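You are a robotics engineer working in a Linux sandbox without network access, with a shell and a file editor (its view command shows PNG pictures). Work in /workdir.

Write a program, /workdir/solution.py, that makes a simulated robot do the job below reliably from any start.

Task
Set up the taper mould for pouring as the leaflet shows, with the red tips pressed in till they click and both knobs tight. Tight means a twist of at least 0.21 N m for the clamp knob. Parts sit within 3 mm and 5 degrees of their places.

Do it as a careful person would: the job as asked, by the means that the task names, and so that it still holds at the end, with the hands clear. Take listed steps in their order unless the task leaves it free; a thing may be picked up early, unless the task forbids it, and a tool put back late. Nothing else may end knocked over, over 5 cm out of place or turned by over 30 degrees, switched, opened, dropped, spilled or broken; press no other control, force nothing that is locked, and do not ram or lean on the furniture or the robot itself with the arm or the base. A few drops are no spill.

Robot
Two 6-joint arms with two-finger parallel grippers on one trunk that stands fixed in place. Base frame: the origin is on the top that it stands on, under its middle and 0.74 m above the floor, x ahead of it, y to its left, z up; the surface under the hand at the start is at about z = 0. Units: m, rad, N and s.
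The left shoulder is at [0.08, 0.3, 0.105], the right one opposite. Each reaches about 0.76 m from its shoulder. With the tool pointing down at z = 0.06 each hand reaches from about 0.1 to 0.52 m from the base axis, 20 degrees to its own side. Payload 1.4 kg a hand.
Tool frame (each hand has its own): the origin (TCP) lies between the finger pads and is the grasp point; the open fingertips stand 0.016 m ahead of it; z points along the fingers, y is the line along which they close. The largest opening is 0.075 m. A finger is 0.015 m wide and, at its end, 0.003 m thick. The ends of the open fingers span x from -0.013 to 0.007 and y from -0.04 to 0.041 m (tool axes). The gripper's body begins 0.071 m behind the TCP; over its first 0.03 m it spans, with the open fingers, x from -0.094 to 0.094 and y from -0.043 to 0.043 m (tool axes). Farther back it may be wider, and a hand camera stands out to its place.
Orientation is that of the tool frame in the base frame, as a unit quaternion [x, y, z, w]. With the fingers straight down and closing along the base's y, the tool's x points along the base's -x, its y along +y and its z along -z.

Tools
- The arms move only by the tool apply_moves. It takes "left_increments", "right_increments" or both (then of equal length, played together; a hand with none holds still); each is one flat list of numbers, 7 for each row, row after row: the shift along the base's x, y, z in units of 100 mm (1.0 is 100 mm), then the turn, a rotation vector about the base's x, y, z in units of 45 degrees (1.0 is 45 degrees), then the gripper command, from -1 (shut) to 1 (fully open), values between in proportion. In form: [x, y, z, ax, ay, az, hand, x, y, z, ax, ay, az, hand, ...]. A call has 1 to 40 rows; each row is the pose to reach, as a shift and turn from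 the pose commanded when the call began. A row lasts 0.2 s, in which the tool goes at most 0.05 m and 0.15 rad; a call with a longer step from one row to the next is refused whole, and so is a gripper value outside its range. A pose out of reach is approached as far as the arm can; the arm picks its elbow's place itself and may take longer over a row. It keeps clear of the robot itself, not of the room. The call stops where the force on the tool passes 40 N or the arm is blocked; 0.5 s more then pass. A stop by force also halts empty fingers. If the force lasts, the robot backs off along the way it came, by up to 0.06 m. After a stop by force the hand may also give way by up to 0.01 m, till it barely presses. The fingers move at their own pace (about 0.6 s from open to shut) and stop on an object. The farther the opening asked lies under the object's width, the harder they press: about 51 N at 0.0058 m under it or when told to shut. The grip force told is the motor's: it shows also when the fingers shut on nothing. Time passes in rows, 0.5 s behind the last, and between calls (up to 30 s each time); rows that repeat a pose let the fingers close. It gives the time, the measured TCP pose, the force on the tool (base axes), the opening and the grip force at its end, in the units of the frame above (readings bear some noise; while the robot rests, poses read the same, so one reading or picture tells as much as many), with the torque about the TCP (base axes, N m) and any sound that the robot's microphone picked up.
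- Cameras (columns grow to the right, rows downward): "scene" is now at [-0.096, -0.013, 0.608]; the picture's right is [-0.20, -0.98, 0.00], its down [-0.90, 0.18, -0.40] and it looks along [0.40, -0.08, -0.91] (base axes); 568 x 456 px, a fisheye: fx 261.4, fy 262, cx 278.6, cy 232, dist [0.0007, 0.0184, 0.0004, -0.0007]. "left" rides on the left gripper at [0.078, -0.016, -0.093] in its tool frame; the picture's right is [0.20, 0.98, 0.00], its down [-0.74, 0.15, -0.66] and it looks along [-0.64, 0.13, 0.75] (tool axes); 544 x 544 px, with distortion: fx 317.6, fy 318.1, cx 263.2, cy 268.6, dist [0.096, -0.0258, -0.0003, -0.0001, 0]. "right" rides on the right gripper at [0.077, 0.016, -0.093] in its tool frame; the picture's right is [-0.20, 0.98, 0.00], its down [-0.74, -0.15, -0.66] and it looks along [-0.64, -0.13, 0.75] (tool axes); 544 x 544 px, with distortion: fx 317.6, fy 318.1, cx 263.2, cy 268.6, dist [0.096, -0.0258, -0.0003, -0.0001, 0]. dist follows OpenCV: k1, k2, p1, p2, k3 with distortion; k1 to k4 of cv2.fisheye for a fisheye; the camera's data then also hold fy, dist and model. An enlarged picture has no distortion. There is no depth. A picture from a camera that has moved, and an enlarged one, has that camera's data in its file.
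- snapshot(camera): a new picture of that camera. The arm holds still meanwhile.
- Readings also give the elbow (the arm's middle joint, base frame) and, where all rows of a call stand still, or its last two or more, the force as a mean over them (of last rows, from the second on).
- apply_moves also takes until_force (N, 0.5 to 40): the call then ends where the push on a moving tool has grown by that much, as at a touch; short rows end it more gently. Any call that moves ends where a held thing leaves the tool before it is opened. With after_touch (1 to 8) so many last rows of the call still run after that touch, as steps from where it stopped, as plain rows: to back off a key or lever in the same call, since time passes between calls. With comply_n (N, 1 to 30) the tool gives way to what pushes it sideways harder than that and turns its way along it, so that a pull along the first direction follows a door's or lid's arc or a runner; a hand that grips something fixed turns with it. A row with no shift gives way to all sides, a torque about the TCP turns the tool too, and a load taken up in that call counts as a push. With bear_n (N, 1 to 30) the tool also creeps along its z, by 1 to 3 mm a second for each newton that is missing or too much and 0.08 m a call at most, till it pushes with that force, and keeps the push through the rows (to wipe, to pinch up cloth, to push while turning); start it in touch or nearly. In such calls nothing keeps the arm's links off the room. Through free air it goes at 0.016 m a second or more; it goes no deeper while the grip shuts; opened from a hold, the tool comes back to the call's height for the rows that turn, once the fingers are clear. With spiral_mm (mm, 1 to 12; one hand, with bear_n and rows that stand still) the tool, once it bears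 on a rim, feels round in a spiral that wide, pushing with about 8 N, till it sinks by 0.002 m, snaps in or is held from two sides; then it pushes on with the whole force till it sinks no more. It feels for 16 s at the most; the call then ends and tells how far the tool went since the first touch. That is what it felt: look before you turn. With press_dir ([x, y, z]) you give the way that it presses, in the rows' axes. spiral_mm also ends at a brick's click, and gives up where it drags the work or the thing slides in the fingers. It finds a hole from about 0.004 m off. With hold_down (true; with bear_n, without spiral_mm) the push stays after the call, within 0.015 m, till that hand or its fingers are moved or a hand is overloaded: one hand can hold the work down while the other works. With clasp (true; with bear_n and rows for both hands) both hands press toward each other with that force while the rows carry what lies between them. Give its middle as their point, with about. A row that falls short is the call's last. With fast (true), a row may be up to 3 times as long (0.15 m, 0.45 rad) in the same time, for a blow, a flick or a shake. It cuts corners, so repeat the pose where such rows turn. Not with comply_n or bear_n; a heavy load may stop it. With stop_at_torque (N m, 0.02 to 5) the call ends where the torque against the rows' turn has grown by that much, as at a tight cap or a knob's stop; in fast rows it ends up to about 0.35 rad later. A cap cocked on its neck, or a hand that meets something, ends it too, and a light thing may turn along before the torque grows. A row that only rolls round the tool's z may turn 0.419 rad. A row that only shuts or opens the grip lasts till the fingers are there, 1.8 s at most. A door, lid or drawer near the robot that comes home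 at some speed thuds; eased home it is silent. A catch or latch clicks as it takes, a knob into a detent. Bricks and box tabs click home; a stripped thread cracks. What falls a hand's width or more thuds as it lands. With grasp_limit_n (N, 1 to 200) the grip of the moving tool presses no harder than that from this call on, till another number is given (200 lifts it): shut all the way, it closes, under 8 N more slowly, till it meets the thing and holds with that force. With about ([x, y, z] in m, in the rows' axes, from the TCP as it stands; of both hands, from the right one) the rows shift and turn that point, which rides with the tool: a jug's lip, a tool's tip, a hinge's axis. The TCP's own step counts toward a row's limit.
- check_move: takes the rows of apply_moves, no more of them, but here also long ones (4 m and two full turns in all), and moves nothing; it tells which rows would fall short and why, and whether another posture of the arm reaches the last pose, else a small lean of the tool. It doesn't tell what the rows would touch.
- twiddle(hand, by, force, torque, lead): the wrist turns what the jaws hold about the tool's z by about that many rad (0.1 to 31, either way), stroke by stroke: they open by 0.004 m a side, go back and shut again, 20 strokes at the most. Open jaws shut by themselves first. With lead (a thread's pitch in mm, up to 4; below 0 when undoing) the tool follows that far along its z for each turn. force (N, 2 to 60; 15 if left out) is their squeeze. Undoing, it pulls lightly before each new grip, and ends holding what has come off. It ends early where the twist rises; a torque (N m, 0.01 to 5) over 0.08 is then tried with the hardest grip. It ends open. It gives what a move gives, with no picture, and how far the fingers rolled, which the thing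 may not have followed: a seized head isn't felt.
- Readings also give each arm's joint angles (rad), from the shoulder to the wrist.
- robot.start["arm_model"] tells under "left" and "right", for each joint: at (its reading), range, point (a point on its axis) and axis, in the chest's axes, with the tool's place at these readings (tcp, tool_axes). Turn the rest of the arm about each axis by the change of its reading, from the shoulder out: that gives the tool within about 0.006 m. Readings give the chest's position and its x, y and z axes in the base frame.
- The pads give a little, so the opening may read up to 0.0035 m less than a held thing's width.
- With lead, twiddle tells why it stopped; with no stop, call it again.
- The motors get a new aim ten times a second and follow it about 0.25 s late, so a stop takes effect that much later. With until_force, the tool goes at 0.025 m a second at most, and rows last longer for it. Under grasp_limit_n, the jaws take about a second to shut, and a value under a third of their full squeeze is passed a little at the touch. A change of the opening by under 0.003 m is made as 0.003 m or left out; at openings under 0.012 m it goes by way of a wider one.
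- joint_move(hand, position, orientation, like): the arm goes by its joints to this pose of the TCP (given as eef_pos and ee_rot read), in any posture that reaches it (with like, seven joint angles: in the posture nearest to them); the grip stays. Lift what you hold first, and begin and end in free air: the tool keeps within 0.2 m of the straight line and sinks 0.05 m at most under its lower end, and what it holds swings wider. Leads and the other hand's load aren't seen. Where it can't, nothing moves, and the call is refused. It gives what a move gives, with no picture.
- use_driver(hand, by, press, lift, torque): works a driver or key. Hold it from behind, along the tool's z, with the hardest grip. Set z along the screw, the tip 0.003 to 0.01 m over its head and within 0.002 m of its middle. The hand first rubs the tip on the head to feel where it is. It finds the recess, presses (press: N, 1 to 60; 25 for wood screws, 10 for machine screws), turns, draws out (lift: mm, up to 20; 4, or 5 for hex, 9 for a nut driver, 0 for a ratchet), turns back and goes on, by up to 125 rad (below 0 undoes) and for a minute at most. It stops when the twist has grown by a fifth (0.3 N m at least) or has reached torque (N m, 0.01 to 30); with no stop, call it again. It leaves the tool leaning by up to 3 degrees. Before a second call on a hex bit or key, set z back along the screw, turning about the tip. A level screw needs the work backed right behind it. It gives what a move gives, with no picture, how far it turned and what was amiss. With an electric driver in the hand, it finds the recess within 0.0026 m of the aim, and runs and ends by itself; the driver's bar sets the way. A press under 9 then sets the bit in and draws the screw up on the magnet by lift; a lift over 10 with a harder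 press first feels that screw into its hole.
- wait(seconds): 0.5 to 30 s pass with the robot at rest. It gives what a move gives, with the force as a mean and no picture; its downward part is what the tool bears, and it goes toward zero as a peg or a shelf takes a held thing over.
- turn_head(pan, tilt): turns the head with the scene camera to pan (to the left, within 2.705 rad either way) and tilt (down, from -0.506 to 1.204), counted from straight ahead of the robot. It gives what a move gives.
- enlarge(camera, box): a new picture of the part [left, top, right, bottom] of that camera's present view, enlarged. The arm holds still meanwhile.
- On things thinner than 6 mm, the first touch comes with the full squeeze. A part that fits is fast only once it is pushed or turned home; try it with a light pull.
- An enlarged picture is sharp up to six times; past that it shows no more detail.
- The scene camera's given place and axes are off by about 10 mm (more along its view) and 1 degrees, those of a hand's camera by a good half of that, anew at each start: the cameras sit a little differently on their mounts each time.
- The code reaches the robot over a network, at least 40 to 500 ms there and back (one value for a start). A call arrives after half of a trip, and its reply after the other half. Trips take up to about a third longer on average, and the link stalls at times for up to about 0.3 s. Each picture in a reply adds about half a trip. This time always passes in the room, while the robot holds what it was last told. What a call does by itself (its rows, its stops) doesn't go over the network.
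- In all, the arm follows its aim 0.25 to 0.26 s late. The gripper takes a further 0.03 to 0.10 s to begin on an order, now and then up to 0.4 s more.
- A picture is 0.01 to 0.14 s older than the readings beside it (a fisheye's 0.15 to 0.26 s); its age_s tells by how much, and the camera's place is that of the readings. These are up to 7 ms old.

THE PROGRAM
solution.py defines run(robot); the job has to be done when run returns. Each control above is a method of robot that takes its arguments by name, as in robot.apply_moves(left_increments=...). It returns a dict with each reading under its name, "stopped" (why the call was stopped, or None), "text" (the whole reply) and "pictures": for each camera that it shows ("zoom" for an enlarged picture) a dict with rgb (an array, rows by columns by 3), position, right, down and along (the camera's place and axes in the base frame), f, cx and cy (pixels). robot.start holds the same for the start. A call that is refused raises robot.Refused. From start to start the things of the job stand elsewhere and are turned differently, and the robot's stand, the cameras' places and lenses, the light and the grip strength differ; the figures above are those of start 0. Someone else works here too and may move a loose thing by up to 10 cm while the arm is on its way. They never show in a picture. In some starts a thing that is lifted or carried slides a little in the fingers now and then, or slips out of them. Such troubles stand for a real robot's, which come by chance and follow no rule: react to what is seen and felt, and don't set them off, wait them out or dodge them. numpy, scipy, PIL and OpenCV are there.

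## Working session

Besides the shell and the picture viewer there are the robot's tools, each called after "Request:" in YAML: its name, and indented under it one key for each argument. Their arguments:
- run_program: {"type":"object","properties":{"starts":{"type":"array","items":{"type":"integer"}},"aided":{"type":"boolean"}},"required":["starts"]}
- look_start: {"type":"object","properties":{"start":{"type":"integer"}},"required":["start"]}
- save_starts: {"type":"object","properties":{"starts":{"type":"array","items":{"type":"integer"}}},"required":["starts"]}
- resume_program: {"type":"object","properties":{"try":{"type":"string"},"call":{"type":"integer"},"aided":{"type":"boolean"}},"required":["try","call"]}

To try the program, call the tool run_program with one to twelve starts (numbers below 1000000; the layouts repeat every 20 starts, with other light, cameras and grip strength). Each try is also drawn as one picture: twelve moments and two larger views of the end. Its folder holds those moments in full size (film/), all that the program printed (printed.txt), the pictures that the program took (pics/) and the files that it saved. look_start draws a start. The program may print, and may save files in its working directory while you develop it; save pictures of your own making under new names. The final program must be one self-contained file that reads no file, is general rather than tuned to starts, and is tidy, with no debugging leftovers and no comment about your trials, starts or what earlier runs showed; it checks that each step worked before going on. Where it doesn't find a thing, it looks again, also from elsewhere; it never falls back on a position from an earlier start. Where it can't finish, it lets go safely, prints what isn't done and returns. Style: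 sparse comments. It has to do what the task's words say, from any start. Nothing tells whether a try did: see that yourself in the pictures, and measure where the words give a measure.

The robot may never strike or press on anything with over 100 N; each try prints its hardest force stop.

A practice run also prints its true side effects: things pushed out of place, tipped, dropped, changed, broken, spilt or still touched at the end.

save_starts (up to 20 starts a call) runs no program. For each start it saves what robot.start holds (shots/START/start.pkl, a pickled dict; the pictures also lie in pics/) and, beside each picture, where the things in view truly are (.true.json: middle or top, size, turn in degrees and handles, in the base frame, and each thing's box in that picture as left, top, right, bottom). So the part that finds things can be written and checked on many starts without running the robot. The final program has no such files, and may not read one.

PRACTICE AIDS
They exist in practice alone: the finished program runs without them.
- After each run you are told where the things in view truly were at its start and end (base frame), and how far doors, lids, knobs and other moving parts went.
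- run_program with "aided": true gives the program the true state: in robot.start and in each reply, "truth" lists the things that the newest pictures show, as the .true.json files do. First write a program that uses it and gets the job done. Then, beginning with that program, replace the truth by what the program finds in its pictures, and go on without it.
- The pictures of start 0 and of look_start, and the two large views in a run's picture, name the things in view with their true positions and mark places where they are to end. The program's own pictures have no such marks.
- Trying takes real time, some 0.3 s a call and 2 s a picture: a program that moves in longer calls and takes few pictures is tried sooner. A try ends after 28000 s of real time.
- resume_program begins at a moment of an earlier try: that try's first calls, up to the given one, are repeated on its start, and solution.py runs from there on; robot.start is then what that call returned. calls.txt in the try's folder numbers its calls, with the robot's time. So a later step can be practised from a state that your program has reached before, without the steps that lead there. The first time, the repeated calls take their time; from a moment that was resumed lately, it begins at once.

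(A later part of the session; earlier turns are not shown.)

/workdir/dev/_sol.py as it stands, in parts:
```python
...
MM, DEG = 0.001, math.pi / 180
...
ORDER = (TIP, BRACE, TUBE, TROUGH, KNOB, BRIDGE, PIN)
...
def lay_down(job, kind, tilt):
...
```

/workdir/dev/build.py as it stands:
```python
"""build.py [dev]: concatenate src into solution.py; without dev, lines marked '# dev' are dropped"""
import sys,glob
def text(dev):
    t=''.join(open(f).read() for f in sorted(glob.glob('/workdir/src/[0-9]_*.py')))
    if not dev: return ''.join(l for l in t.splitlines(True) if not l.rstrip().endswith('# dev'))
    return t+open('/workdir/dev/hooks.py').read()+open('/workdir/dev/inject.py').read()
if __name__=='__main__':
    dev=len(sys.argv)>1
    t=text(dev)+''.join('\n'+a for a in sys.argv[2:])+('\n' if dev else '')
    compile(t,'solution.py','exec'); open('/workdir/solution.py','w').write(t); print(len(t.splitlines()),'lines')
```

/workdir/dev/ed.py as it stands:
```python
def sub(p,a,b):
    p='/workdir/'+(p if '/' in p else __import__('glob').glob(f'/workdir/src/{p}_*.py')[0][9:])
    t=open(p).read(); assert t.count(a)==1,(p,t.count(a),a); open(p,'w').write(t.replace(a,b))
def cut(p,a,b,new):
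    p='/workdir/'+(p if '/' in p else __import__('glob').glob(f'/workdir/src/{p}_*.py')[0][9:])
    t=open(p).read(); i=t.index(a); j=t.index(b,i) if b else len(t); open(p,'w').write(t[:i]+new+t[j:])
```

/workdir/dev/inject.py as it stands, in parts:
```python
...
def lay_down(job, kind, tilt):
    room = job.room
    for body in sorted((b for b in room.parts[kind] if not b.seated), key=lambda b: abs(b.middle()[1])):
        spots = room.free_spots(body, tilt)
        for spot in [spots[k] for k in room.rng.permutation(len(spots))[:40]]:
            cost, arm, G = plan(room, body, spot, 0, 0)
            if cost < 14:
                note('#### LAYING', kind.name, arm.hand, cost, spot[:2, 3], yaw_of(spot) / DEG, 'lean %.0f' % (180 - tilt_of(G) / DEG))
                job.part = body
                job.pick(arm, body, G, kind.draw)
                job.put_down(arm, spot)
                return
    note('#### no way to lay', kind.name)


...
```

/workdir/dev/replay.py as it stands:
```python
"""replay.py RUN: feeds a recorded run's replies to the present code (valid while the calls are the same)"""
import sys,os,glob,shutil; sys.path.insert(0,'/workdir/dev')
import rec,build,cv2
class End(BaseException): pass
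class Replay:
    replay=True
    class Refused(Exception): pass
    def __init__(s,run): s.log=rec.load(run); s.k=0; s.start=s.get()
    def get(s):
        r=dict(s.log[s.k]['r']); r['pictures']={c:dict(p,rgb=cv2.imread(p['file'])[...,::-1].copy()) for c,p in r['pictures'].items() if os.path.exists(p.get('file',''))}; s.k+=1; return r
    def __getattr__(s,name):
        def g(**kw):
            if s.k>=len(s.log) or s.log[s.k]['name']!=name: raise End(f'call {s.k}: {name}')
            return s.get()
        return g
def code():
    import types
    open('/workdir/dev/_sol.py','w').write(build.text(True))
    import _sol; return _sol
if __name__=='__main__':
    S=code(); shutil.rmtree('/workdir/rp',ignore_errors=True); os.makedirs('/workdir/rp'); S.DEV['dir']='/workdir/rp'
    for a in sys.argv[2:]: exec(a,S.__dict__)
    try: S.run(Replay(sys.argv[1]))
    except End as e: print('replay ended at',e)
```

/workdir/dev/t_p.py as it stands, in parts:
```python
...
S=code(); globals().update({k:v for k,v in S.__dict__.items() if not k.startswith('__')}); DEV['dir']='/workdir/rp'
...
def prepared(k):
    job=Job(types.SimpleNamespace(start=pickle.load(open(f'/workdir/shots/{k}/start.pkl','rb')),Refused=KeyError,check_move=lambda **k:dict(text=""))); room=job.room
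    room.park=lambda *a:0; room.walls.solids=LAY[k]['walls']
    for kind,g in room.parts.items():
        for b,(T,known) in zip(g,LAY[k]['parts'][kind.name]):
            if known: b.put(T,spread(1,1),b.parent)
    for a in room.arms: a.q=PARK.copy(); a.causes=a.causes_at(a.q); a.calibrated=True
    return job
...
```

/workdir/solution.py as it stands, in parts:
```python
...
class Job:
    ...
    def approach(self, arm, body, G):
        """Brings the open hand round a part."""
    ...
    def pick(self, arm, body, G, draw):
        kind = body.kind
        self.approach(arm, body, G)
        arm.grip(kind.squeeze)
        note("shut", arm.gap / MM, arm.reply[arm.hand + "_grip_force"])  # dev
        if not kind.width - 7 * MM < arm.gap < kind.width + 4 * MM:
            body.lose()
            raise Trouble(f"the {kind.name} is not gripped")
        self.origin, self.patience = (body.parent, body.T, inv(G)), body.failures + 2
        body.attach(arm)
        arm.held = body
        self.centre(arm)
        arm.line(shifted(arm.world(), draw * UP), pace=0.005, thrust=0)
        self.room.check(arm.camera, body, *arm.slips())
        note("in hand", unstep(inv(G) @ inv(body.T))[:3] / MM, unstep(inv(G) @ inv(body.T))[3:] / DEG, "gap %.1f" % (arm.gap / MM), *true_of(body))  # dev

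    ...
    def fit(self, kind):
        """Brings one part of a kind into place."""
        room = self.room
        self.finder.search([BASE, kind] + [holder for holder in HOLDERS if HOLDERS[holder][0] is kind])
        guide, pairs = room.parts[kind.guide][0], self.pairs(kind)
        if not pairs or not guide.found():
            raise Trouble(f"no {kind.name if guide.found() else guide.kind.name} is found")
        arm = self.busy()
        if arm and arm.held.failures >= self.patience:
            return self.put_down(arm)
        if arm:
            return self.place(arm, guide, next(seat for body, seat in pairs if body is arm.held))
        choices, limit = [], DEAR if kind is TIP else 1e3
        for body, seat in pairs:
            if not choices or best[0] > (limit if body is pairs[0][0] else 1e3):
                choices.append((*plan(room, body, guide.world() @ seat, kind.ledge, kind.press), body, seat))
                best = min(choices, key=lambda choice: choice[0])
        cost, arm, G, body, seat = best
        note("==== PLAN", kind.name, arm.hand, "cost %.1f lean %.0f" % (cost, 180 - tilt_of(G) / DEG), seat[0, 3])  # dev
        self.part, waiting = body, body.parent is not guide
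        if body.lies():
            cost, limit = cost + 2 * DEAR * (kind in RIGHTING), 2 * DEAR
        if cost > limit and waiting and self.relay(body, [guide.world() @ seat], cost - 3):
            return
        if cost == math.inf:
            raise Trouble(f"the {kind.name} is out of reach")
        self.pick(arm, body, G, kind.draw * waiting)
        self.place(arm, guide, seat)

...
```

```bash
cd /workdir/dev && grep -n "TROUBLE\|STOPPED\|PLAN\|RELAY" ../rp/notes.txt | head -50; cat > t_i.py <<'EOF'
"""t_i.py: can the practice scenarios be planned?"""
from t_p import *
for k,name,tilt in ((2,'tip',90),(11,'tube',90),(18,'knob',90),(0,'pin',88),(4,'tip',90),(15,'knob',90),(17,'pin',88),(8,'tube',90)):
    job=prepared(k); t=time.time(); out=[]
    job.pick=lambda *a:0; job.put_down=lambda *a:0; S.note=lambda *a: out.append(a)
    lay_down(job,next(kk for kk in ORDER if kk.name==name),tilt*DEG); print(k,name,out[-1],'%.0fs'%(time.time()-t),flush=True)
EOF
sleep 8; python3 t_i.py
```

```text
1:[0 0s] ==== PLAN tip left cost 3.7 lean 20 0.08
17:[22 25s] ==== PLAN tip left cost 3.3 lean 0 0.04
33:[44 51s] ==== PLAN tip left cost 4.0 lean 10 0.0
49:[67 77s] ==== PLAN tip left cost 3.5 lean 10 -0.04
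65:[91 108s] ==== PLAN tip left cost 4.1 lean 30 -0.08
87:[114 139s] ==== PLAN brace right cost 1.8 lean 30 0.0
109:[139 170s] ==== PLAN tube left cost 0.5 lean 30 0.08
128:[162 198s] ==== PLAN tube left cost 1.7 lean 30 0.04
147:[185 227s] ==== PLAN tube left cost 1.8 lean 30 0.0
166:[208 259s] ==== PLAN tube left cost 1.6 lean 30 -0.04
185:[231 284s] ==== PLAN tube left cost 0.7 lean 30 -0.08
210:[255 315s] ==== PLAN trough left cost 1.9 lean 30 0.0
229:[277 341s] ==== PLAN knob left cost 1.8 lean 30 0.148
276:[358 515s] ==== PLAN knob left cost inf lean 36 -0.148
278:[411 518s] ==== RELAY knob right 10.280293927855254 [ 0.28 -0.2 ] 0.0 0.0 lean 28
289:[425 539s] ==== PLAN knob right cost 1.8 lean 30 -0.148
336:[510 741s] STOPPED right 
345:[520 766s] STOPPED left 
354:[530 792s] STOPPED right 
363:[540 817s] STOPPED left 
372:[550 842s] STOPPED right 
381:[560 867s] STOPPED left 
390:[570 892s] STOPPED right 
399:[580 918s] STOPPED left 
408:[590 944s] STOPPED right 
417:[600 969s] STOPPED left 
426:[610 994s] STOPPED right 
429:[614 1000s] ==== PLAN bridge right cost 11.6 lean 30 0.0
447:[635 1023s] ==== PLAN pin right cost 6.6 lean 63 0.08
470:[662 1056s] ==== PLAN pin right cost 6.2 lean 54 0.04
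493:[689 1091s] ==== PLAN pin right cost 6.0 lean 54 0.0
516:[716 1125s] ==== PLAN pin right cost 5.8 lean 54 -0.04
539:[743 1160s] ==== PLAN pin right cost 5.8 lean 54 -0.08
2 tip ('#### no way to lay', 'tip') 42s
11 tube ('#### LAYING', 'tube', 'right', np.float64(10.834557907598363), array([ 0.22, -0.24]), 119.99999999999999, 'lean 75') 3s
18 knob ('#### no way to lay', 'knob') 13s
0 pin ('#### no way to lay', 'pin') 21s
4 tip ('#### no way to lay', 'tip') 59s
15 knob ('#### no way to lay', 'knob') 13s
17 pin ('#### no way to lay', 'pin') 27s
8 tube ('#### LAYING', 'tube', 'left', np.float64(12.52505882848197), array([ 0.22, -0.08]), 59.99999999999999, 'lean 75') 1s
```

```bash
cd /workdir/dev && sed -i 's/if cost < 14:/if cost < 25:/' inject.py && sed -i "s/for k,name,tilt in .*/for k,name,tilt in ((2,'tip',66),(18,'knob',66),(0,'pin',78),(4,'tip',66),(15,'knob',66),(17,'pin',78),(17,'pin',70),(0,'pin',70)):/" t_i.py && python3 t_i.py
```

```text
2 tip ('#### LAYING', 'tip', 'left', np.float64(24.617979769030484), array([0.16, 0.27]), 90.0, 'lean 30') 2s
18 knob ('#### LAYING', 'knob', 'right', np.float64(7.817490837423817), array([ 0.18, -0.16]), 180.0, 'lean 20') 2s
0 pin ('#### LAYING', 'pin', 'right', np.float64(3.50428716466559), array([0.24, 0.34]), -90.00000000000001, 'lean 36') 1s
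4 tip ('#### LAYING', 'tip', 'left', np.float64(3.9764694241696854), array([0.29, 0.31]), 119.99999999999999, 'lean 28') 2s
15 knob ('#### LAYING', 'knob', 'right', np.float64(6.851387319608435), array([ 0.25, -0.21]), 150.0, 'lean 20') 2s
17 pin ('#### LAYING', 'pin', 'right', np.float64(1.4839982872898045), array([ 0.28, -0.1 ]), -90.00000000000001, 'lean 46') 1s
17 pin ('#### LAYING', 'pin', 'right', np.float64(2.4460565205691616), array([ 0.08, -0.13]), -30.00000000000003, 'lean 54') 1s
0 pin ('#### LAYING', 'pin', 'right', np.float64(3.497381562372966), array([0.24, 0.3 ]), -90.00000000000001, 'lean 36') 2s
```

```bash
cd /workdir/dev && cat > x.py <<'EOF'
from ed import *
sub('7','        if arm and arm.held.failures >= self.patience:','        if arm and (arm.held.kind is not kind or arm.held.failures >= self.patience):')
sub('7','''        kind = body.kind
        self.approach(arm, body, G)
''','''        self.part, kind = body, body.kind
        self.approach(arm, body, G)
''')
EOF
python3 x.py && cd .. && python3 dev/build.py dev "OPT=dict(cap=1900,troubles=8,lay={84:[('tip',1,66)],91:[('tube',1,90)],98:[('knob',1,66)],97:[('pin',1,78)]},skew={92:dict(brace=0.8),94:dict(brace=-0.8),95:dict(trough=0.8),99:dict(bridge=1.5)})" && rm -rf src_037 && cp -r src src_037 && df -h /workdir | tail -1 && du -sh runs && grep -n "getcwd\|chdir" solution.py; ls runs | tail -5; cat runs/036*/printed.txt | head -5
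```

```text
2392 lines
/dev/vda        252G  7.8G   74G  10% /
6.2G	runs
2347:    return int(os.getcwd().rsplit('start', 1)[1]) if 'start' in os.getcwd() else OPT.get('start')
034_start76
034_start77
034_start79
035_start73
036_start73
```

```bash
cd /workdir && cp solution.py /tmp/runB.py && cat > solution.py <<'EOF'
import os
def run(robot):
    print(os.getcwd(), robot.start["left_eef_pos"])
EOF
```

```text
(no output)
```

Request:
run_program:
  starts: [73]
  aided: true

```text
start 73: the program ran to its end; ended at 0 s after 0 calls; force stops 0; side effects: none; picture: runs/037_start73/film.png
truly, at the start (base frame, m): mould base middle [0.275, 0.046, 0.068], turned -88.0 degrees; mould tube middle [0.394, 0.447, 0.06], turned -96.0 degrees; wick pin middle [0.365, -0.165, 0.085], turned -80.0 degrees; mould tube middle [0.389, 0.399, 0.06], turned -96.0 degrees; wick pin middle [0.373, -0.21, 0.085], turned -80.0 degrees; mould tube middle [0.384, 0.352, 0.06], turned -96.0 degrees; wick pin middle [0.381, -0.254, 0.085], turned -80.0 degrees; mould tube middle [0.379, 0.304, 0.06], turned -96.0 degrees; wick pin middle [0.39, -0.298, 0.085], turned -80.0 degrees; mould tube middle [0.374, 0.256, 0.06], turned -96.0 degrees; wick pin middle [0.398, -0.343, 0.085], turned -80.0 degrees; tube brace middle [0.48, -0.115, 0.017], turned -89.0 degrees; pouring trough middle [0.48, 0.254, 0.014], turned -85.0 degrees; wick bridge middle [0.393, 0.096, 0.006], turned 83.0 degrees; mould tip middle [0.228, 0.27, 0.012], turned 146.0 degrees; mould tip middle [0.167, 0.517, 0.012], turned -46.0 degrees
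truly, at the end (base frame, m): mould base middle [0.275, 0.046, 0.068], turned -88.0 degrees; mould tube middle [0.394, 0.447, 0.06], turned -96.0 degrees; wick pin middle [0.365, -0.165, 0.085], turned -80.0 degrees; mould tube middle [0.389, 0.399, 0.06], turned -96.0 degrees; wick pin middle [0.373, -0.21, 0.085], turned -80.0 degrees; mould tube middle [0.384, 0.352, 0.06], turned -96.0 degrees; wick pin middle [0.381, -0.254, 0.085], turned -80.0 degrees; mould tube middle [0.379, 0.304, 0.06], turned -96.0 degrees; wick pin middle [0.39, -0.298, 0.085], turned -80.0 degrees; mould tube middle [0.374, 0.256, 0.06], turned -96.0 degrees; wick pin middle [0.398, -0.343, 0.085], turned -80.0 degrees; tube brace middle [0.48, -0.115, 0.017], turned -89.0 degrees; pouring trough middle [0.48, 0.254, 0.014], turned -85.0 degrees; wick bridge middle [0.393, 0.096, 0.006], turned 83.0 degrees; mould tip middle [0.228, 0.27, 0.012], turned 146.0 degrees; mould tip middle [0.167, 0.517, 0.012], turned -46.0 degrees
/workdir/runs/037_start73 [0.3925, 0.2957, 0.119]
```

```bash
cd /workdir && cp /tmp/runB.py solution.py && rm -rf src_038 && mv src_037 src_038 && tail -2 solution.py
```

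```text
OPT=dict(cap=1900,troubles=8,lay={84:[('tip',1,66)],91:[('tube',1,90)],98:[('knob',1,66)],97:[('pin',1,78)]},skew={92:dict(brace=0.8),94:dict(brace=-0.8),95:dict(trough=0.8),99:dict(bridge=1.5)})
```

Request:
run_program:
  starts: [80,82,84,88,91,92,93,94,95,97,98,99]
  aided: true

```text
start 80: the program ran to its end; ended at 2168 s after 1391 calls; force stops 0; side effects: none; picture: runs/038_start80/film.png
truly, at the start (base frame, m): mould base middle [0.249, -0.202, 0.068], turned -90.0 degrees; mould tube middle [0.33, 0.218, 0.06], turned -93.0 degrees; mould tube middle [0.327, 0.17, 0.06], turned -93.0 degrees; mould tube middle [0.325, 0.123, 0.06], turned -93.0 degrees; wick pin middle [0.261, -0.5, 0.085], turned -87.0 degrees; mould tube middle [0.323, 0.075, 0.06], turned -93.0 degrees; wick pin middle [0.263, -0.545, 0.085], turned -87.0 degrees; mould tube middle [0.32, 0.027, 0.06], turned -93.0 degrees; wick pin middle [0.265, -0.589, 0.085], turned -87.0 degrees; tube brace middle [0.441, -0.369, 0.017], turned -86.0 degrees; pouring trough middle [0.432, 0.024, 0.014], turned -96.0 degrees; wick bridge middle [0.357, -0.219, 0.006], turned -91.0 degrees; mould tip middle [0.309, 0.338, 0.012], turned 142.0 degrees; mould tip middle [0.219, 0.109, 0.012], turned -159.0 degrees; mould tip middle [0.081, 0.119, 0.012], turned -46.0 degrees; mould tip middle [0.141, -0.113, 0.012], turned 107.0 degrees
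truly, at the end (base frame, m): mould base middle [0.249, -0.202, 0.068], turned -91.0 degrees; mould tube middle [0.25, -0.122, 0.072], turned -92.0 degrees; wick pin middle [0.288, -0.155, 0.171], turned 48.0 degrees; mould tube middle [0.25, -0.162, 0.072], turned -84.0 degrees; wick pin middle [0.285, -0.195, 0.162], turned -114.0 degrees; mould tube middle [0.249, -0.202, 0.072], turned -83.0 degrees; wick pin middle [0.286, -0.238, 0.16], turned -111.0 degrees; mould tube middle [0.249, -0.242, 0.071], turned -103.0 degrees; wick pin middle [0.286, -0.283, 0.158], turned -131.0 degrees; mould tube middle [0.248, -0.282, 0.071], turned -63.0 degrees; wick pin middle [0.176, -0.695, 0.005], turned 132.0 degrees; tube brace middle [0.249, -0.202, 0.075], turned 89.0 degrees; pouring trough middle [0.25, -0.203, 0.13], turned -91.0 degrees; wick bridge middle [0.299, -0.249, 0.175], turned -106.0 degrees; mould tip middle [0.25, -0.122, 0.02], turned 112.0 degrees; mould tip middle [0.249, -0.202, 0.02], turned -149.0 degrees
Looking again: it found no way there; nothing moved
Looking again: the pin or its place is not seen
Looking again: the pin block is not where it was
Looking again: the arm was stopped
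Looking again: the arm was stopped
Looking again: the arm was stopped
Looking again: the arm was stopped
Looking again: the arm was stopped
Stopped: too many troubles
Not done: 5 x pin still to be fitted.

start 82: the program ran to its end; ended at 2166 s after 1225 calls; force stops 0; side effects: none; picture: runs/038_start82/film.png
truly, at the start (base frame, m): mould base middle [0.346, 0.062, 0.068], turned -92.0 degrees; mould tube middle [0.286, 0.485, 0.06], turned -67.0 degrees; wick pin middle [0.388, -0.159, 0.085], turned -86.0 degrees; mould tube middle [0.304, 0.441, 0.06], turned -67.0 degrees; wick pin middle [0.39, -0.204, 0.085], turned -86.0 degrees; mould tube middle [0.323, 0.396, 0.06], turned -67.0 degrees; wick pin middle [0.393, -0.249, 0.085], turned -86.0 degrees; mould tube middle [0.342, 0.352, 0.06], turned -67.0 degrees; wick pin middle [0.396, -0.294, 0.085], turned -86.0 degrees; mould tube middle [0.36, 0.308, 0.06], turned -67.0 degrees; wick pin middle [0.399, -0.339, 0.085], turned -86.0 degrees; tube brace middle [0.49, -0.14, 0.017], turned -89.0 degrees; pouring trough middle [0.484, 0.262, 0.014], turned -97.0 degrees; wick bridge middle [0.142, 0.125, 0.006], turned -22.0 degrees; mould tip middle [0.107, 0.476, 0.012], turned -177.0 degrees; mould tip middle [0.161, 0.35, 0.012], turned 57.0 degrees
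truly, at the end (base frame, m): mould base middle [0.346, 0.063, 0.068], turned -92.0 degrees; mould tube middle [0.349, 0.142, 0.072], turned -177.0 degrees; wick pin middle [0.349, 0.142, 0.09], turned -96.0 degrees; mould tube middle [0.347, 0.103, 0.072], turned 133.0 degrees; wick pin middle [0.348, 0.103, 0.089], turned -18.0 degrees; mould tube middle [0.346, 0.063, 0.071], turned -107.0 degrees; wick pin middle [0.347, 0.063, 0.089], turned 3.0 degrees; mould tube middle [0.345, 0.023, 0.071], turned -117.0 degrees; wick pin middle [0.344, -0.017, 0.089], turned -7.0 degrees; mould tube middle [0.344, -0.017, 0.071], turned -167.0 degrees; wick pin middle [0.345, 0.023, 0.089], turned -25.0 degrees; tube brace middle [0.346, 0.062, 0.075], turned -91.0 degrees; pouring trough middle [0.347, 0.062, 0.129], turned 88.0 degrees; wick bridge middle [0.347, 0.062, 0.14], turned -92.0 degrees; mould tip middle [0.346, 0.063, 0.02], turned -6.0 degrees; mould tip middle [0.344, -0.017, 0.019], turned -6.0 degrees
Looking again: the pin doesn't go in
The mould is set up.

start 84: the program ran to its end; ended at 2309 s after 1367 calls; force stops 0; side effects: none; picture: runs/038_start84/film.png
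truly, at the start (base frame, m): mould base middle [0.284, 0.054, 0.068], turned -88.0 degrees; mould tube middle [0.378, 0.469, 0.06], turned -85.0 degrees; wick pin middle [0.325, -0.166, 0.085], turned -73.0 degrees; mould tube middle [0.382, 0.421, 0.06], turned -85.0 degrees; wick pin middle [0.338, -0.209, 0.085], turned -73.0 degrees; mould tube middle [0.387, 0.373, 0.06], turned -85.0 degrees; wick pin middle [0.351, -0.252, 0.085], turned -73.0 degrees; mould tube middle [0.391, 0.325, 0.06], turned -85.0 degrees; wick pin middle [0.364, -0.295, 0.085], turned -73.0 degrees; mould tube middle [0.395, 0.277, 0.06], turned -85.0 degrees; wick pin middle [0.377, -0.338, 0.085], turned -73.0 degrees; tube brace middle [0.487, -0.082, 0.017], turned -86.0 degrees; pouring trough middle [0.469, 0.274, 0.014], turned -93.0 degrees; wick bridge middle [0.186, -0.097, 0.006], turned -90.0 degrees; mould tip middle [0.271, 0.572, 0.012], turned -65.0 degrees; mould tip middle [0.181, 0.173, 0.012], turned 161.0 degrees
truly, at the end (base frame, m): mould base middle [0.284, 0.055, 0.068], turned -88.0 degrees; mould tube middle [0.282, 0.135, 0.072], turned 176.0 degrees; wick pin middle [0.282, 0.136, 0.09], turned -5.0 degrees; mould tube middle [0.283, 0.095, 0.071], turned 136.0 degrees; wick pin middle [0.284, 0.096, 0.089], turned -3.0 degrees; mould tube middle [0.284, 0.055, 0.071], turned 135.0 degrees; wick pin middle [0.285, 0.056, 0.089], turned -4.0 degrees; mould tube middle [0.285, 0.015, 0.071], turned -114.0 degrees; wick pin middle [0.286, 0.016, 0.089], turned 6.0 degrees; mould tube middle [0.286, -0.025, 0.071], turned -164.0 degrees; wick pin middle [0.288, -0.024, 0.089], turned 16.0 degrees; tube brace middle [0.284, 0.055, 0.075], turned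 -88.0 degrees; pouring trough middle [0.285, 0.055, 0.129], turned -88.0 degrees; wick bridge middle [0.285, 0.056, 0.14], turned -88.0 degrees; mould tip middle [0.282, 0.135, 0.02], turned -96.0 degrees; mould tip middle [0.285, 0.015, 0.019], turned -180.0 degrees
Looking again: the pin is not right down
Looking again: there is no place for the pin
The mould is set up.

start 88: the program ran to its end; ended at 2068 s after 1099 calls; force stops 0; side effects: none; picture: runs/038_start88/film.png
truly, at the start (base frame, m): mould base middle [0.335, 0.055, 0.068], turned -88.0 degrees; wick pin middle [0.335, -0.177, 0.085], turned -73.0 degrees; mould tube middle [0.389, 0.468, 0.06], turned -93.0 degrees; wick pin middle [0.348, -0.22, 0.085], turned -73.0 degrees; mould tube middle [0.387, 0.42, 0.06], turned -93.0 degrees; wick pin middle [0.361, -0.263, 0.085], turned -73.0 degrees; mould tube middle [0.385, 0.372, 0.06], turned -93.0 degrees; wick pin middle [0.375, -0.306, 0.085], turned -73.0 degrees; mould tube middle [0.383, 0.324, 0.06], turned -92.0 degrees; wick pin middle [0.388, -0.349, 0.085], turned -73.0 degrees; tube brace middle [0.475, -0.166, 0.017], turned -91.0 degrees; pouring trough middle [0.475, 0.232, 0.014], turned -92.0 degrees; wick bridge middle [0.143, 0.015, 0.006], turned -91.0 degrees; mould tip middle [0.484, 0.487, 0.012], turned 140.0 degrees; mould tip middle [0.304, 0.296, 0.012], turned 63.0 degrees; mould tip middle [0.18, 0.246, 0.012], turned 87.0 degrees
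truly, at the end (base frame, m): mould base middle [0.335, 0.055, 0.068], turned -88.0 degrees; mould tube middle [0.332, 0.134, 0.072], turned 178.0 degrees; wick pin middle [0.333, 0.135, 0.09], turned -57.0 degrees; mould tube middle [0.334, 0.094, 0.072], turned 138.0 degrees; wick pin middle [0.338, 0.016, 0.089], turned -12.0 degrees; mould tube middle [0.335, 0.055, 0.071], turned 138.0 degrees; wick pin middle [0.335, 0.095, 0.09], turned -15.0 degrees; mould tube middle [0.337, 0.015, 0.071], turned 108.0 degrees; wick pin middle [0.336, 0.056, 0.089], turned 8.0 degrees; mould tube middle [0.339, -0.026, 0.071], turned -172.0 degrees; wick pin middle [0.34, -0.024, 0.089], turned 19.0 degrees; tube brace middle [0.336, 0.054, 0.075], turned -88.0 degrees; pouring trough middle [0.336, 0.055, 0.129], turned -88.0 degrees; wick bridge middle [0.336, 0.055, 0.14], turned -88.0 degrees; mould tip middle [0.334, 0.095, 0.02], turned -151.0 degrees; mould tip middle [0.332, 0.135, 0.02], turned 86.0 degrees
Looking again: the pin block is not where it was
Looking again: the pin is not where it was
The mould is set up.

start 91: the program ran to its end; ended at 1740 s after 1611 calls; force stops 0; side effects: none; picture: runs/038_start91/film.png
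truly, at the start (base frame, m): mould base middle [0.288, -0.03, 0.068], turned -90.0 degrees; mould tube middle [0.337, 0.373, 0.06], turned -88.0 degrees; wick pin middle [0.189, -0.315, 0.085], turned -58.0 degrees; mould tube middle [0.338, 0.325, 0.06], turned -88.0 degrees; wick pin middle [0.213, -0.353, 0.085], turned -58.0 degrees; mould tube middle [0.34, 0.277, 0.06], turned -88.0 degrees; wick pin middle [0.237, -0.391, 0.085], turned -58.0 degrees; mould tube middle [0.341, 0.229, 0.06], turned -88.0 degrees; wick pin middle [0.26, -0.429, 0.085], turned -58.0 degrees; mould tube middle [0.342, 0.181, 0.06], turned -88.0 degrees; wick pin middle [0.284, -0.468, 0.085], turned -58.0 degrees; tube brace middle [0.437, -0.194, 0.017], turned -97.0 degrees; pouring trough middle [0.435, 0.192, 0.014], turned -88.0 degrees; wick bridge middle [0.358, -0.067, 0.006], turned -89.0 degrees; mould tip middle [0.207, 0.193, 0.012], turned 152.0 degrees; mould tip middle [0.261, 0.293, 0.012], turned 169.0 degrees
truly, at the end (base frame, m): mould base middle [0.288, -0.03, 0.068], turned -90.0 degrees; mould tube middle [0.288, 0.05, 0.072], turned 162.0 degrees; wick pin middle [0.189, -0.315, 0.085], turned -58.0 degrees; mould tube middle [0.288, 0.01, 0.072], turned 132.0 degrees; wick pin middle [0.213, -0.353, 0.085], turned -58.0 degrees; mould tube middle [0.288, -0.03, 0.072], turned -118.0 degrees; wick pin middle [0.237, -0.391, 0.085], turned -58.0 degrees; mould tube middle [0.287, -0.07, 0.072], turned -118.0 degrees; wick pin middle [0.26, -0.429, 0.085], turned -58.0 degrees; mould tube middle [0.153, 0.046, 0.012], turned 151.0 degrees; wick pin middle [0.284, -0.468, 0.085], turned -58.0 degrees; tube brace middle [0.287, -0.03, 0.075], turned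 -90.0 degrees; pouring trough middle [0.435, 0.192, 0.014], turned -88.0 degrees; wick bridge middle [0.162, -0.121, 0.006], turned -59.0 degrees; mould tip middle [0.288, -0.03, 0.02], turned 62.0 degrees; mould tip middle [0.288, 0.01, 0.02], turned 166.0 degrees
Looking again: the tip is not right down
Looking again: the tube is not where it was
Looking again: the tube is not where it was
Looking again: the tube is not where it was
Looking again: the tube is not where it was
Looking again: the tube is not where it was
Looking again: the arm was stopped
Looking again: the tube is not where it was
Stopped: too many troubles
Not done: 5 x tube, 1 x trough, 2 x knob, 1 x bridge, 5 x pin still to be fitted.

start 92: the program ran to its end; ended at 1803 s after 1213 calls; force stops 0; side effects: none; picture: runs/038_start92/film.png
truly, at the start (base frame, m): mould base middle [0.285, 0.007, 0.068], turned -93.0 degrees; mould tube middle [0.391, 0.344, 0.06], turned -79.0 degrees; wick pin middle [0.303, -0.255, 0.085], turned -102.0 degrees; mould tube middle [0.4, 0.297, 0.06], turned -79.0 degrees; wick pin middle [0.282, -0.295, 0.085], turned -115.0 degrees; mould tube middle [0.409, 0.25, 0.06], turned -79.0 degrees; wick pin middle [0.261, -0.335, 0.085], turned -137.0 degrees; mould tube middle [0.418, 0.202, 0.06], turned -79.0 degrees; mould tube middle [0.427, 0.155, 0.06], turned -79.0 degrees; tube brace middle [0.489, -0.276, 0.017], turned -96.0 degrees; pouring trough middle [0.499, 0.154, 0.014], turned -92.0 degrees; wick bridge middle [0.414, -0.046, 0.006], turned -87.0 degrees; mould tip middle [0.119, 0.115, 0.012], turned -27.0 degrees; mould tip middle [0.243, 0.305, 0.012], turned 72.0 degrees; mould tip middle [0.232, 0.233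, 0.012], turned 144.0 degrees; mould tip middle [0.102, 0.421, 0.012], turned -90.0 degrees
truly, at the end (base frame, m): mould base middle [0.284, 0.008, 0.068], turned -93.0 degrees; mould tube middle [0.289, 0.088, 0.072], turned -79.0 degrees; wick pin middle [0.291, 0.087, 0.09], turned -143.0 degrees; mould tube middle [0.287, 0.048, 0.071], turned -119.0 degrees; wick pin middle [0.288, 0.047, 0.089], turned -13.0 degrees; mould tube middle [0.285, 0.008, 0.071], turned -100.0 degrees; wick pin middle [0.286, 0.008, 0.089], turned -18.0 degrees; mould tube middle [0.282, -0.032, 0.071], turned -119.0 degrees; wick pin middle [0.283, -0.031, 0.089], turned 17.0 degrees; mould tube middle [0.28, -0.072, 0.071], turned -138.0 degrees; wick pin middle [0.281, -0.071, 0.089], turned 12.0 degrees; tube brace middle [0.284, 0.008, 0.075], turned -93.0 degrees; pouring trough middle [0.285, 0.007, 0.129], turned -93.0 degrees; wick bridge middle [0.286, 0.008, 0.14], turned -93.0 degrees; mould tip middle [0.282, -0.032, 0.019], turned -69.0 degrees; mould tip middle [0.289, 0.087, 0.02], turned -19.0 degrees
Looking again: the brace is not gripped
The mould is set up.

start 93: the program ran to its end; ended at 1843 s after 1130 calls; force stops 0; side effects: none; picture: runs/038_start93/film.png
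truly, at the start (base frame, m): mould base middle [0.275, 0.046, 0.068], turned -88.0 degrees; mould tube middle [0.394, 0.447, 0.06], turned -96.0 degrees; wick pin middle [0.365, -0.165, 0.085], turned -80.0 degrees; mould tube middle [0.389, 0.399, 0.06], turned -96.0 degrees; wick pin middle [0.373, -0.21, 0.085], turned -80.0 degrees; mould tube middle [0.384, 0.352, 0.06], turned -96.0 degrees; wick pin middle [0.381, -0.254, 0.085], turned -80.0 degrees; mould tube middle [0.379, 0.304, 0.06], turned -96.0 degrees; wick pin middle [0.39, -0.298, 0.085], turned -80.0 degrees; mould tube middle [0.374, 0.256, 0.06], turned -96.0 degrees; wick pin middle [0.398, -0.343, 0.085], turned -80.0 degrees; tube brace middle [0.48, -0.115, 0.017], turned -89.0 degrees; pouring trough middle [0.48, 0.254, 0.014], turned -85.0 degrees; wick bridge middle [0.393, 0.096, 0.006], turned 83.0 degrees; mould tip middle [0.228, 0.27, 0.012], turned 146.0 degrees; mould tip middle [0.167, 0.517, 0.012], turned -46.0 degrees
truly, at the end (base frame, m): mould base middle [0.276, 0.046, 0.068], turned -88.0 degrees; mould tube middle [0.273, 0.126, 0.072], turned 174.0 degrees; wick pin middle [0.275, 0.126, 0.09], turned -3.0 degrees; mould tube middle [0.275, 0.086, 0.071], turned 134.0 degrees; wick pin middle [0.276, 0.087, 0.089], turned -7.0 degrees; mould tube middle [0.276, 0.046, 0.071], turned 134.0 degrees; wick pin middle [0.276, 0.047, 0.089], turned 0.0 degrees; mould tube middle [0.277, 0.006, 0.071], turned 134.0 degrees; wick pin middle [0.278, 0.007, 0.089], turned 1.0 degrees; mould tube middle [0.278, -0.034, 0.071], turned -176.0 degrees; wick pin middle [0.278, -0.033, 0.089], turned -1.0 degrees; tube brace middle [0.275, 0.046, 0.075], turned -88.0 degrees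; pouring trough middle [0.276, 0.045, 0.129], turned -88.0 degrees; wick bridge middle [0.277, 0.046, 0.14], turned 91.0 degrees; mould tip middle [0.278, -0.034, 0.019], turned 132.0 degrees; mould tip middle [0.277, 0.006, 0.019], turned -157.0 degrees
The mould is set up.

start 94: the program ran to its end; ended at 1931 s after 1513 calls; force stops 0; side effects: none; picture: runs/038_start94/film.png
truly, at the start (base frame, m): mould base middle [0.318, 0.047, 0.068], turned -84.0 degrees; mould tube middle [0.392, 0.48, 0.06], turned -90.0 degrees; wick pin middle [0.362, -0.198, 0.085], turned -88.0 degrees; mould tube middle [0.392, 0.432, 0.06], turned -90.0 degrees; wick pin middle [0.363, -0.243, 0.085], turned -88.0 degrees; mould tube middle [0.392, 0.384, 0.06], turned -90.0 degrees; wick pin middle [0.364, -0.288, 0.085], turned -88.0 degrees; mould tube middle [0.392, 0.336, 0.06], turned -90.0 degrees; wick pin middle [0.366, -0.332, 0.085], turned -88.0 degrees; mould tube middle [0.391, 0.288, 0.06], turned -90.0 degrees; wick pin middle [0.367, -0.377, 0.085], turned -88.0 degrees; tube brace middle [0.483, -0.175, 0.017], turned -94.0 degrees; pouring trough middle [0.491, 0.226, 0.014], turned -89.0 degrees; wick bridge middle [0.408, 0.052, 0.006], turned -90.0 degrees; mould tip middle [0.293, 0.309, 0.012], turned 172.0 degrees; mould tip middle [0.201, 0.367, 0.012], turned 1.0 degrees
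truly, at the end (base frame, m): mould base middle [0.318, 0.048, 0.068], turned -84.0 degrees; mould tube middle [0.31, 0.128, 0.072], turned 160.0 degrees; wick pin middle [0.311, 0.127, 0.09], turned -118.0 degrees; mould tube middle [0.314, 0.088, 0.072], turned 140.0 degrees; wick pin middle [0.315, 0.088, 0.09], turned 2.0 degrees; mould tube middle [0.318, 0.048, 0.071], turned 130.0 degrees; wick pin middle [0.319, 0.049, 0.089], turned -2.0 degrees; mould tube middle [0.322, 0.008, 0.071], turned 130.0 degrees; wick pin middle [0.326, -0.031, 0.089], turned 13.0 degrees; mould tube middle [0.326, -0.032, 0.071], turned -170.0 degrees; wick pin middle [0.323, 0.008, 0.089], turned -15.0 degrees; tube brace middle [0.318, 0.048, 0.075], turned -84.0 degrees; pouring trough middle [0.318, 0.048, 0.129], turned -84.0 degrees; wick bridge middle [0.319, 0.048, 0.14], turned -84.0 degrees; mould tip middle [0.318, 0.048, 0.019], turned -177.0 degrees; mould tip middle [0.31, 0.128, 0.02], turned 87.0 degrees
Looking again: the arm was stopped
Looking again: the tip lies otherwise than it seemed
Looking again: the pin is not where it was
The mould is set up.

start 95: the program ran to its end; ended at 1682 s after 1128 calls; force stops 0; side effects: none; picture: runs/038_start95/film.png
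truly, at the start (base frame, m): mould base middle [0.282, 0.065, 0.068], turned -87.0 degrees; mould tube middle [0.389, 0.476, 0.06], turned -89.0 degrees; wick pin middle [0.362, -0.208, 0.085], turned -100.0 degrees; mould tube middle [0.39, 0.428, 0.06], turned -89.0 degrees; wick pin middle [0.354, -0.252, 0.085], turned -100.0 degrees; mould tube middle [0.391, 0.38, 0.06], turned -89.0 degrees; wick pin middle [0.346, -0.296, 0.085], turned -100.0 degrees; mould tube middle [0.392, 0.332, 0.06], turned -89.0 degrees; wick pin middle [0.338, -0.341, 0.085], turned -100.0 degrees; mould tube middle [0.393, 0.284, 0.06], turned -89.0 degrees; wick pin middle [0.33, -0.385, 0.085], turned -100.0 degrees; tube brace middle [0.484, -0.153, 0.017], turned -94.0 degrees; pouring trough middle [0.483, 0.212, 0.014], turned -91.0 degrees; wick bridge middle [0.385, 0.108, 0.006], turned 75.0 degrees; mould tip middle [0.079, 0.435, 0.012], turned 152.0 degrees; mould tip middle [0.488, 0.564, 0.012], turned -86.0 degrees
truly, at the end (base frame, m): mould base middle [0.281, 0.065, 0.068], turned -87.0 degrees; mould tube middle [0.277, 0.144, 0.072], turned 171.0 degrees; wick pin middle [0.278, 0.145, 0.09], turned -22.0 degrees; mould tube middle [0.279, 0.104, 0.072], turned 131.0 degrees; wick pin middle [0.28, 0.106, 0.09], turned -21.0 degrees; mould tube middle [0.281, 0.065, 0.072], turned 132.0 degrees; wick pin middle [0.282, 0.065, 0.09], turned 10.0 degrees; mould tube middle [0.283, 0.025, 0.071], turned 131.0 degrees; wick pin middle [0.284, 0.026, 0.089], turned 10.0 degrees; mould tube middle [0.286, -0.015, 0.071], turned -168.0 degrees; wick pin middle [0.286, -0.014, 0.089], turned -11.0 degrees; tube brace middle [0.281, 0.065, 0.075], turned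 -87.0 degrees; pouring trough middle [0.282, 0.064, 0.13], turned -87.0 degrees; wick bridge middle [0.282, 0.065, 0.141], turned 93.0 degrees; mould tip middle [0.281, 0.065, 0.02], turned -70.0 degrees; mould tip middle [0.277, 0.145, 0.02], turned -135.0 degrees
Looking again: the knob is not where it was
Looking again: the pin is not where it was
The mould is set up.

start 97: the program ran to its end; ended at 1501 s after 871 calls; force stops 0; side effects: none; picture: runs/038_start97/film.png
truly, at the start (base frame, m): mould base middle [0.21, 0.078, 0.068], turned 109.0 degrees; mould tube middle [0.366, 0.427, 0.06], turned -92.0 degrees; wick pin middle [0.4, -0.197, 0.085], turned -68.0 degrees; mould tube middle [0.364, 0.379, 0.06], turned -92.0 degrees; wick pin middle [0.4, -0.244, 0.085], turned -108.0 degrees; mould tube middle [0.362, 0.331, 0.06], turned -92.0 degrees; wick pin middle [0.405, -0.289, 0.085], turned -88.0 degrees; mould tube middle [0.36, 0.283, 0.06], turned -92.0 degrees; wick pin middle [0.406, -0.334, 0.085], turned -88.0 degrees; mould tube middle [0.358, 0.235, 0.06], turned -92.0 degrees; wick pin middle [0.408, -0.379, 0.085], turned -88.0 degrees; tube brace middle [0.485, -0.163, 0.017], turned -94.0 degrees; pouring trough middle [0.469, 0.331, 0.014], turned 89.0 degrees; wick bridge middle [0.385, 0.005, 0.006], turned -104.0 degrees; mould tip middle [0.245, 0.577, 0.012], turned 40.0 degrees; mould tip middle [0.294, 0.355, 0.012], turned 15.0 degrees
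truly, at the end (base frame, m): mould base middle [0.211, 0.079, 0.068], turned 109.0 degrees; mould tube middle [0.185, 0.154, 0.072], turned -174.0 degrees; wick pin middle [0.4, -0.197, 0.085], turned -68.0 degrees; mould tube middle [0.198, 0.116, 0.072], turned 157.0 degrees; wick pin middle [0.4, -0.242, 0.085], turned -108.0 degrees; mould tube middle [0.211, 0.079, 0.072], turned 147.0 degrees; wick pin middle [0.405, -0.289, 0.085], turned -88.0 degrees; mould tube middle [0.223, 0.041, 0.072], turned 137.0 degrees; wick pin middle [0.406, -0.334, 0.085], turned -88.0 degrees; mould tube middle [0.236, 0.003, 0.072], turned -143.0 degrees; wick pin middle [0.408, -0.379, 0.085], turned -88.0 degrees; tube brace middle [0.211, 0.079, 0.075], turned -71.0 degrees; pouring trough middle [0.21, 0.08, 0.134], turned -71.0 degrees; wick bridge middle [0.385, 0.005, 0.006], turned -104.0 degrees; mould tip middle [0.185, 0.154, 0.02], turned 28.0 degrees; mould tip middle [0.223, 0.041, 0.02], turned -147.0 degrees
Looking again: the tip is not right down
Looking again: the knob has come off its post
Looking again: the knob is out of reach
Looking again: the knob is out of reach
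Looking again: the knob is out of reach
Looking again: the knob is out of reach
Looking again: the knob is out of reach
Looking again: the knob is out of reach
Stopped: too many troubles
Not done: 2 x knob, 1 x bridge, 5 x pin still to be fitted.

start 98: the program ran to its end; ended at 1161 s after 720 calls; force stops 0; side effects: none; picture: runs/038_start98/film.png
truly, at the start (base frame, m): mould base middle [0.197, 0.136, 0.068], turned 90.0 degrees; mould tube middle [0.288, 0.537, 0.06], turned -93.0 degrees; wick pin middle [0.29, -0.059, 0.085], turned -83.0 degrees; wick pin middle [0.294, -0.103, 0.085], turned -81.0 degrees; wick pin middle [0.296, -0.151, 0.085], turned -73.0 degrees; mould tube middle [0.281, 0.394, 0.06], turned -93.0 degrees; wick pin middle [0.301, -0.193, 0.085], turned -63.0 degrees; mould tube middle [0.278, 0.346, 0.06], turned -93.0 degrees; wick pin middle [0.305, -0.239, 0.085], turned -68.0 degrees; tube brace middle [0.395, -0.032, 0.017], turned -90.0 degrees; pouring trough middle [0.396, 0.374, 0.014], turned -92.0 degrees; wick bridge middle [0.278, 0.129, 0.006], turned -87.0 degrees; mould tip middle [0.0, 0.198, 0.012], turned 78.0 degrees; mould tip middle [0.203, 0.611, 0.012], turned 90.0 degrees; mould tip middle [-0.009, 0.49, 0.012], turned 126.0 degrees; mould tip middle [0.191, 0.518, 0.012], turned -153.0 degrees
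truly, at the end (base frame, m): mould base middle [0.197, 0.136, 0.068], turned 90.0 degrees; mould tube middle [0.197, 0.216, 0.072], turned -173.0 degrees; wick pin middle [0.29, -0.059, 0.085], turned -83.0 degrees; mould tube middle [0.197, 0.176, 0.072], turned 97.0 degrees; wick pin middle [0.294, -0.103, 0.085], turned -81.0 degrees; mould tube middle [0.196, 0.136, 0.072], turned 97.0 degrees; wick pin middle [0.296, -0.151, 0.085], turned -73.0 degrees; mould tube middle [0.196, 0.097, 0.072], turned 107.0 degrees; wick pin middle [0.301, -0.193, 0.085], turned -63.0 degrees; mould tube middle [0.196, 0.056, 0.072], turned 137.0 degrees; wick pin middle [0.305, -0.239, 0.085], turned -68.0 degrees; tube brace middle [0.196, 0.136, 0.075], turned -90.0 degrees; pouring trough middle [0.196, 0.136, 0.13], turned 90.0 degrees; mould tip middle [0.196, 0.056, 0.02], turned -32.0 degrees; mould tip middle [0.197, 0.216, 0.02], turned 70.0 degrees; mould tip middle [0.197, 0.176, 0.02], turned -159.0 degrees
Looking again: the knob is out of reach
Looking again: the knob is out of reach
Looking again: the knob is out of reach
Looking again: the knob is out of reach
Looking again: the knob is out of reach
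Looking again: the knob is out of reach
Looking again: the knob is out of reach
Looking again: the knob is out of reach
Stopped: too many troubles
Not done: 2 x knob, 1 x bridge, 5 x pin still to be fitted.

start 99: the program ran to its end; ended at 2437 s after 1356 calls; force stops 0; side effects: pin stand tipped; picture: runs/038_start99/film.png
truly, at the start (base frame, m): mould base middle [0.323, 0.267, 0.068], turned -87.0 degrees; mould tube middle [0.378, 0.685, 0.06], turned -88.0 degrees; wick pin middle [0.341, 0.001, 0.085], turned -123.0 degrees; mould tube middle [0.379, 0.637, 0.06], turned -88.0 degrees; wick pin middle [0.317, -0.036, 0.085], turned -123.0 degrees; wick pin middle [0.292, -0.074, 0.085], turned -123.0 degrees; wick pin middle [0.268, -0.112, 0.085], turned -123.0 degrees; wick pin middle [0.243, -0.15, 0.085], turned -123.0 degrees; tube brace middle [0.475, 0.097, 0.017], turned -86.0 degrees; pouring trough middle [0.472, 0.445, 0.014], turned -87.0 degrees; wick bridge middle [0.407, 0.203, 0.006], turned -92.0 degrees; mould tip middle [0.247, 0.764, 0.012], turned -172.0 degrees; mould tip middle [0.109, 0.656, 0.012], turned 1.0 degrees; mould tip middle [0.264, 0.642, 0.012], turned -135.0 degrees; mould tip middle [0.051, 0.475, 0.012], turned -86.0 degrees; clamp knob middle [0.176, 0.251, 0.013], turned 23.0 degrees
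truly, at the end (base frame, m): mould base middle [0.322, 0.267, 0.068], turned -87.0 degrees; mould tube middle [0.318, 0.347, 0.072], turned -119.0 degrees; wick pin middle [0.246, 0.068, 0.005], turned -126.0 degrees; mould tube middle [0.32, 0.307, 0.071], turned -99.0 degrees; wick pin middle [0.466, -0.05, 0.081], turned -151.0 degrees; mould tube middle [0.322, 0.267, 0.071], turned 142.0 degrees; wick pin middle [0.427, -0.073, 0.081], turned -148.0 degrees; mould tube middle [0.324, 0.227, 0.071], turned 142.0 degrees; wick pin middle [0.39, -0.096, 0.081], turned -141.0 degrees; mould tube middle [0.326, 0.187, 0.071], turned 162.0 degrees; wick pin middle [0.35, -0.12, 0.081], turned -121.0 degrees; tube brace middle [0.322, 0.267, 0.075], turned -87.0 degrees; pouring trough middle [0.323, 0.267, 0.129], turned 93.0 degrees; wick bridge middle [0.315, 0.267, 0.143], turned 89.0 degrees; mould tip middle [0.319, 0.347, 0.02], turned 137.0 degrees; mould tip middle [0.32, 0.307, 0.02], turned -141.0 degrees
Looking again: the pin doesn't go in
Looking again: the pin block is not where it was
Looking again: no pin is found
Looking again: the pin lies otherwise than it seemed
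Looking again: the pin is not where it was
Looking again: the pin is not where it was
Looking again: the pin is not where it was
Looking again: the pin is not where it was
Stopped: too many troubles
Not done: 5 x pin still to be fitted.
```

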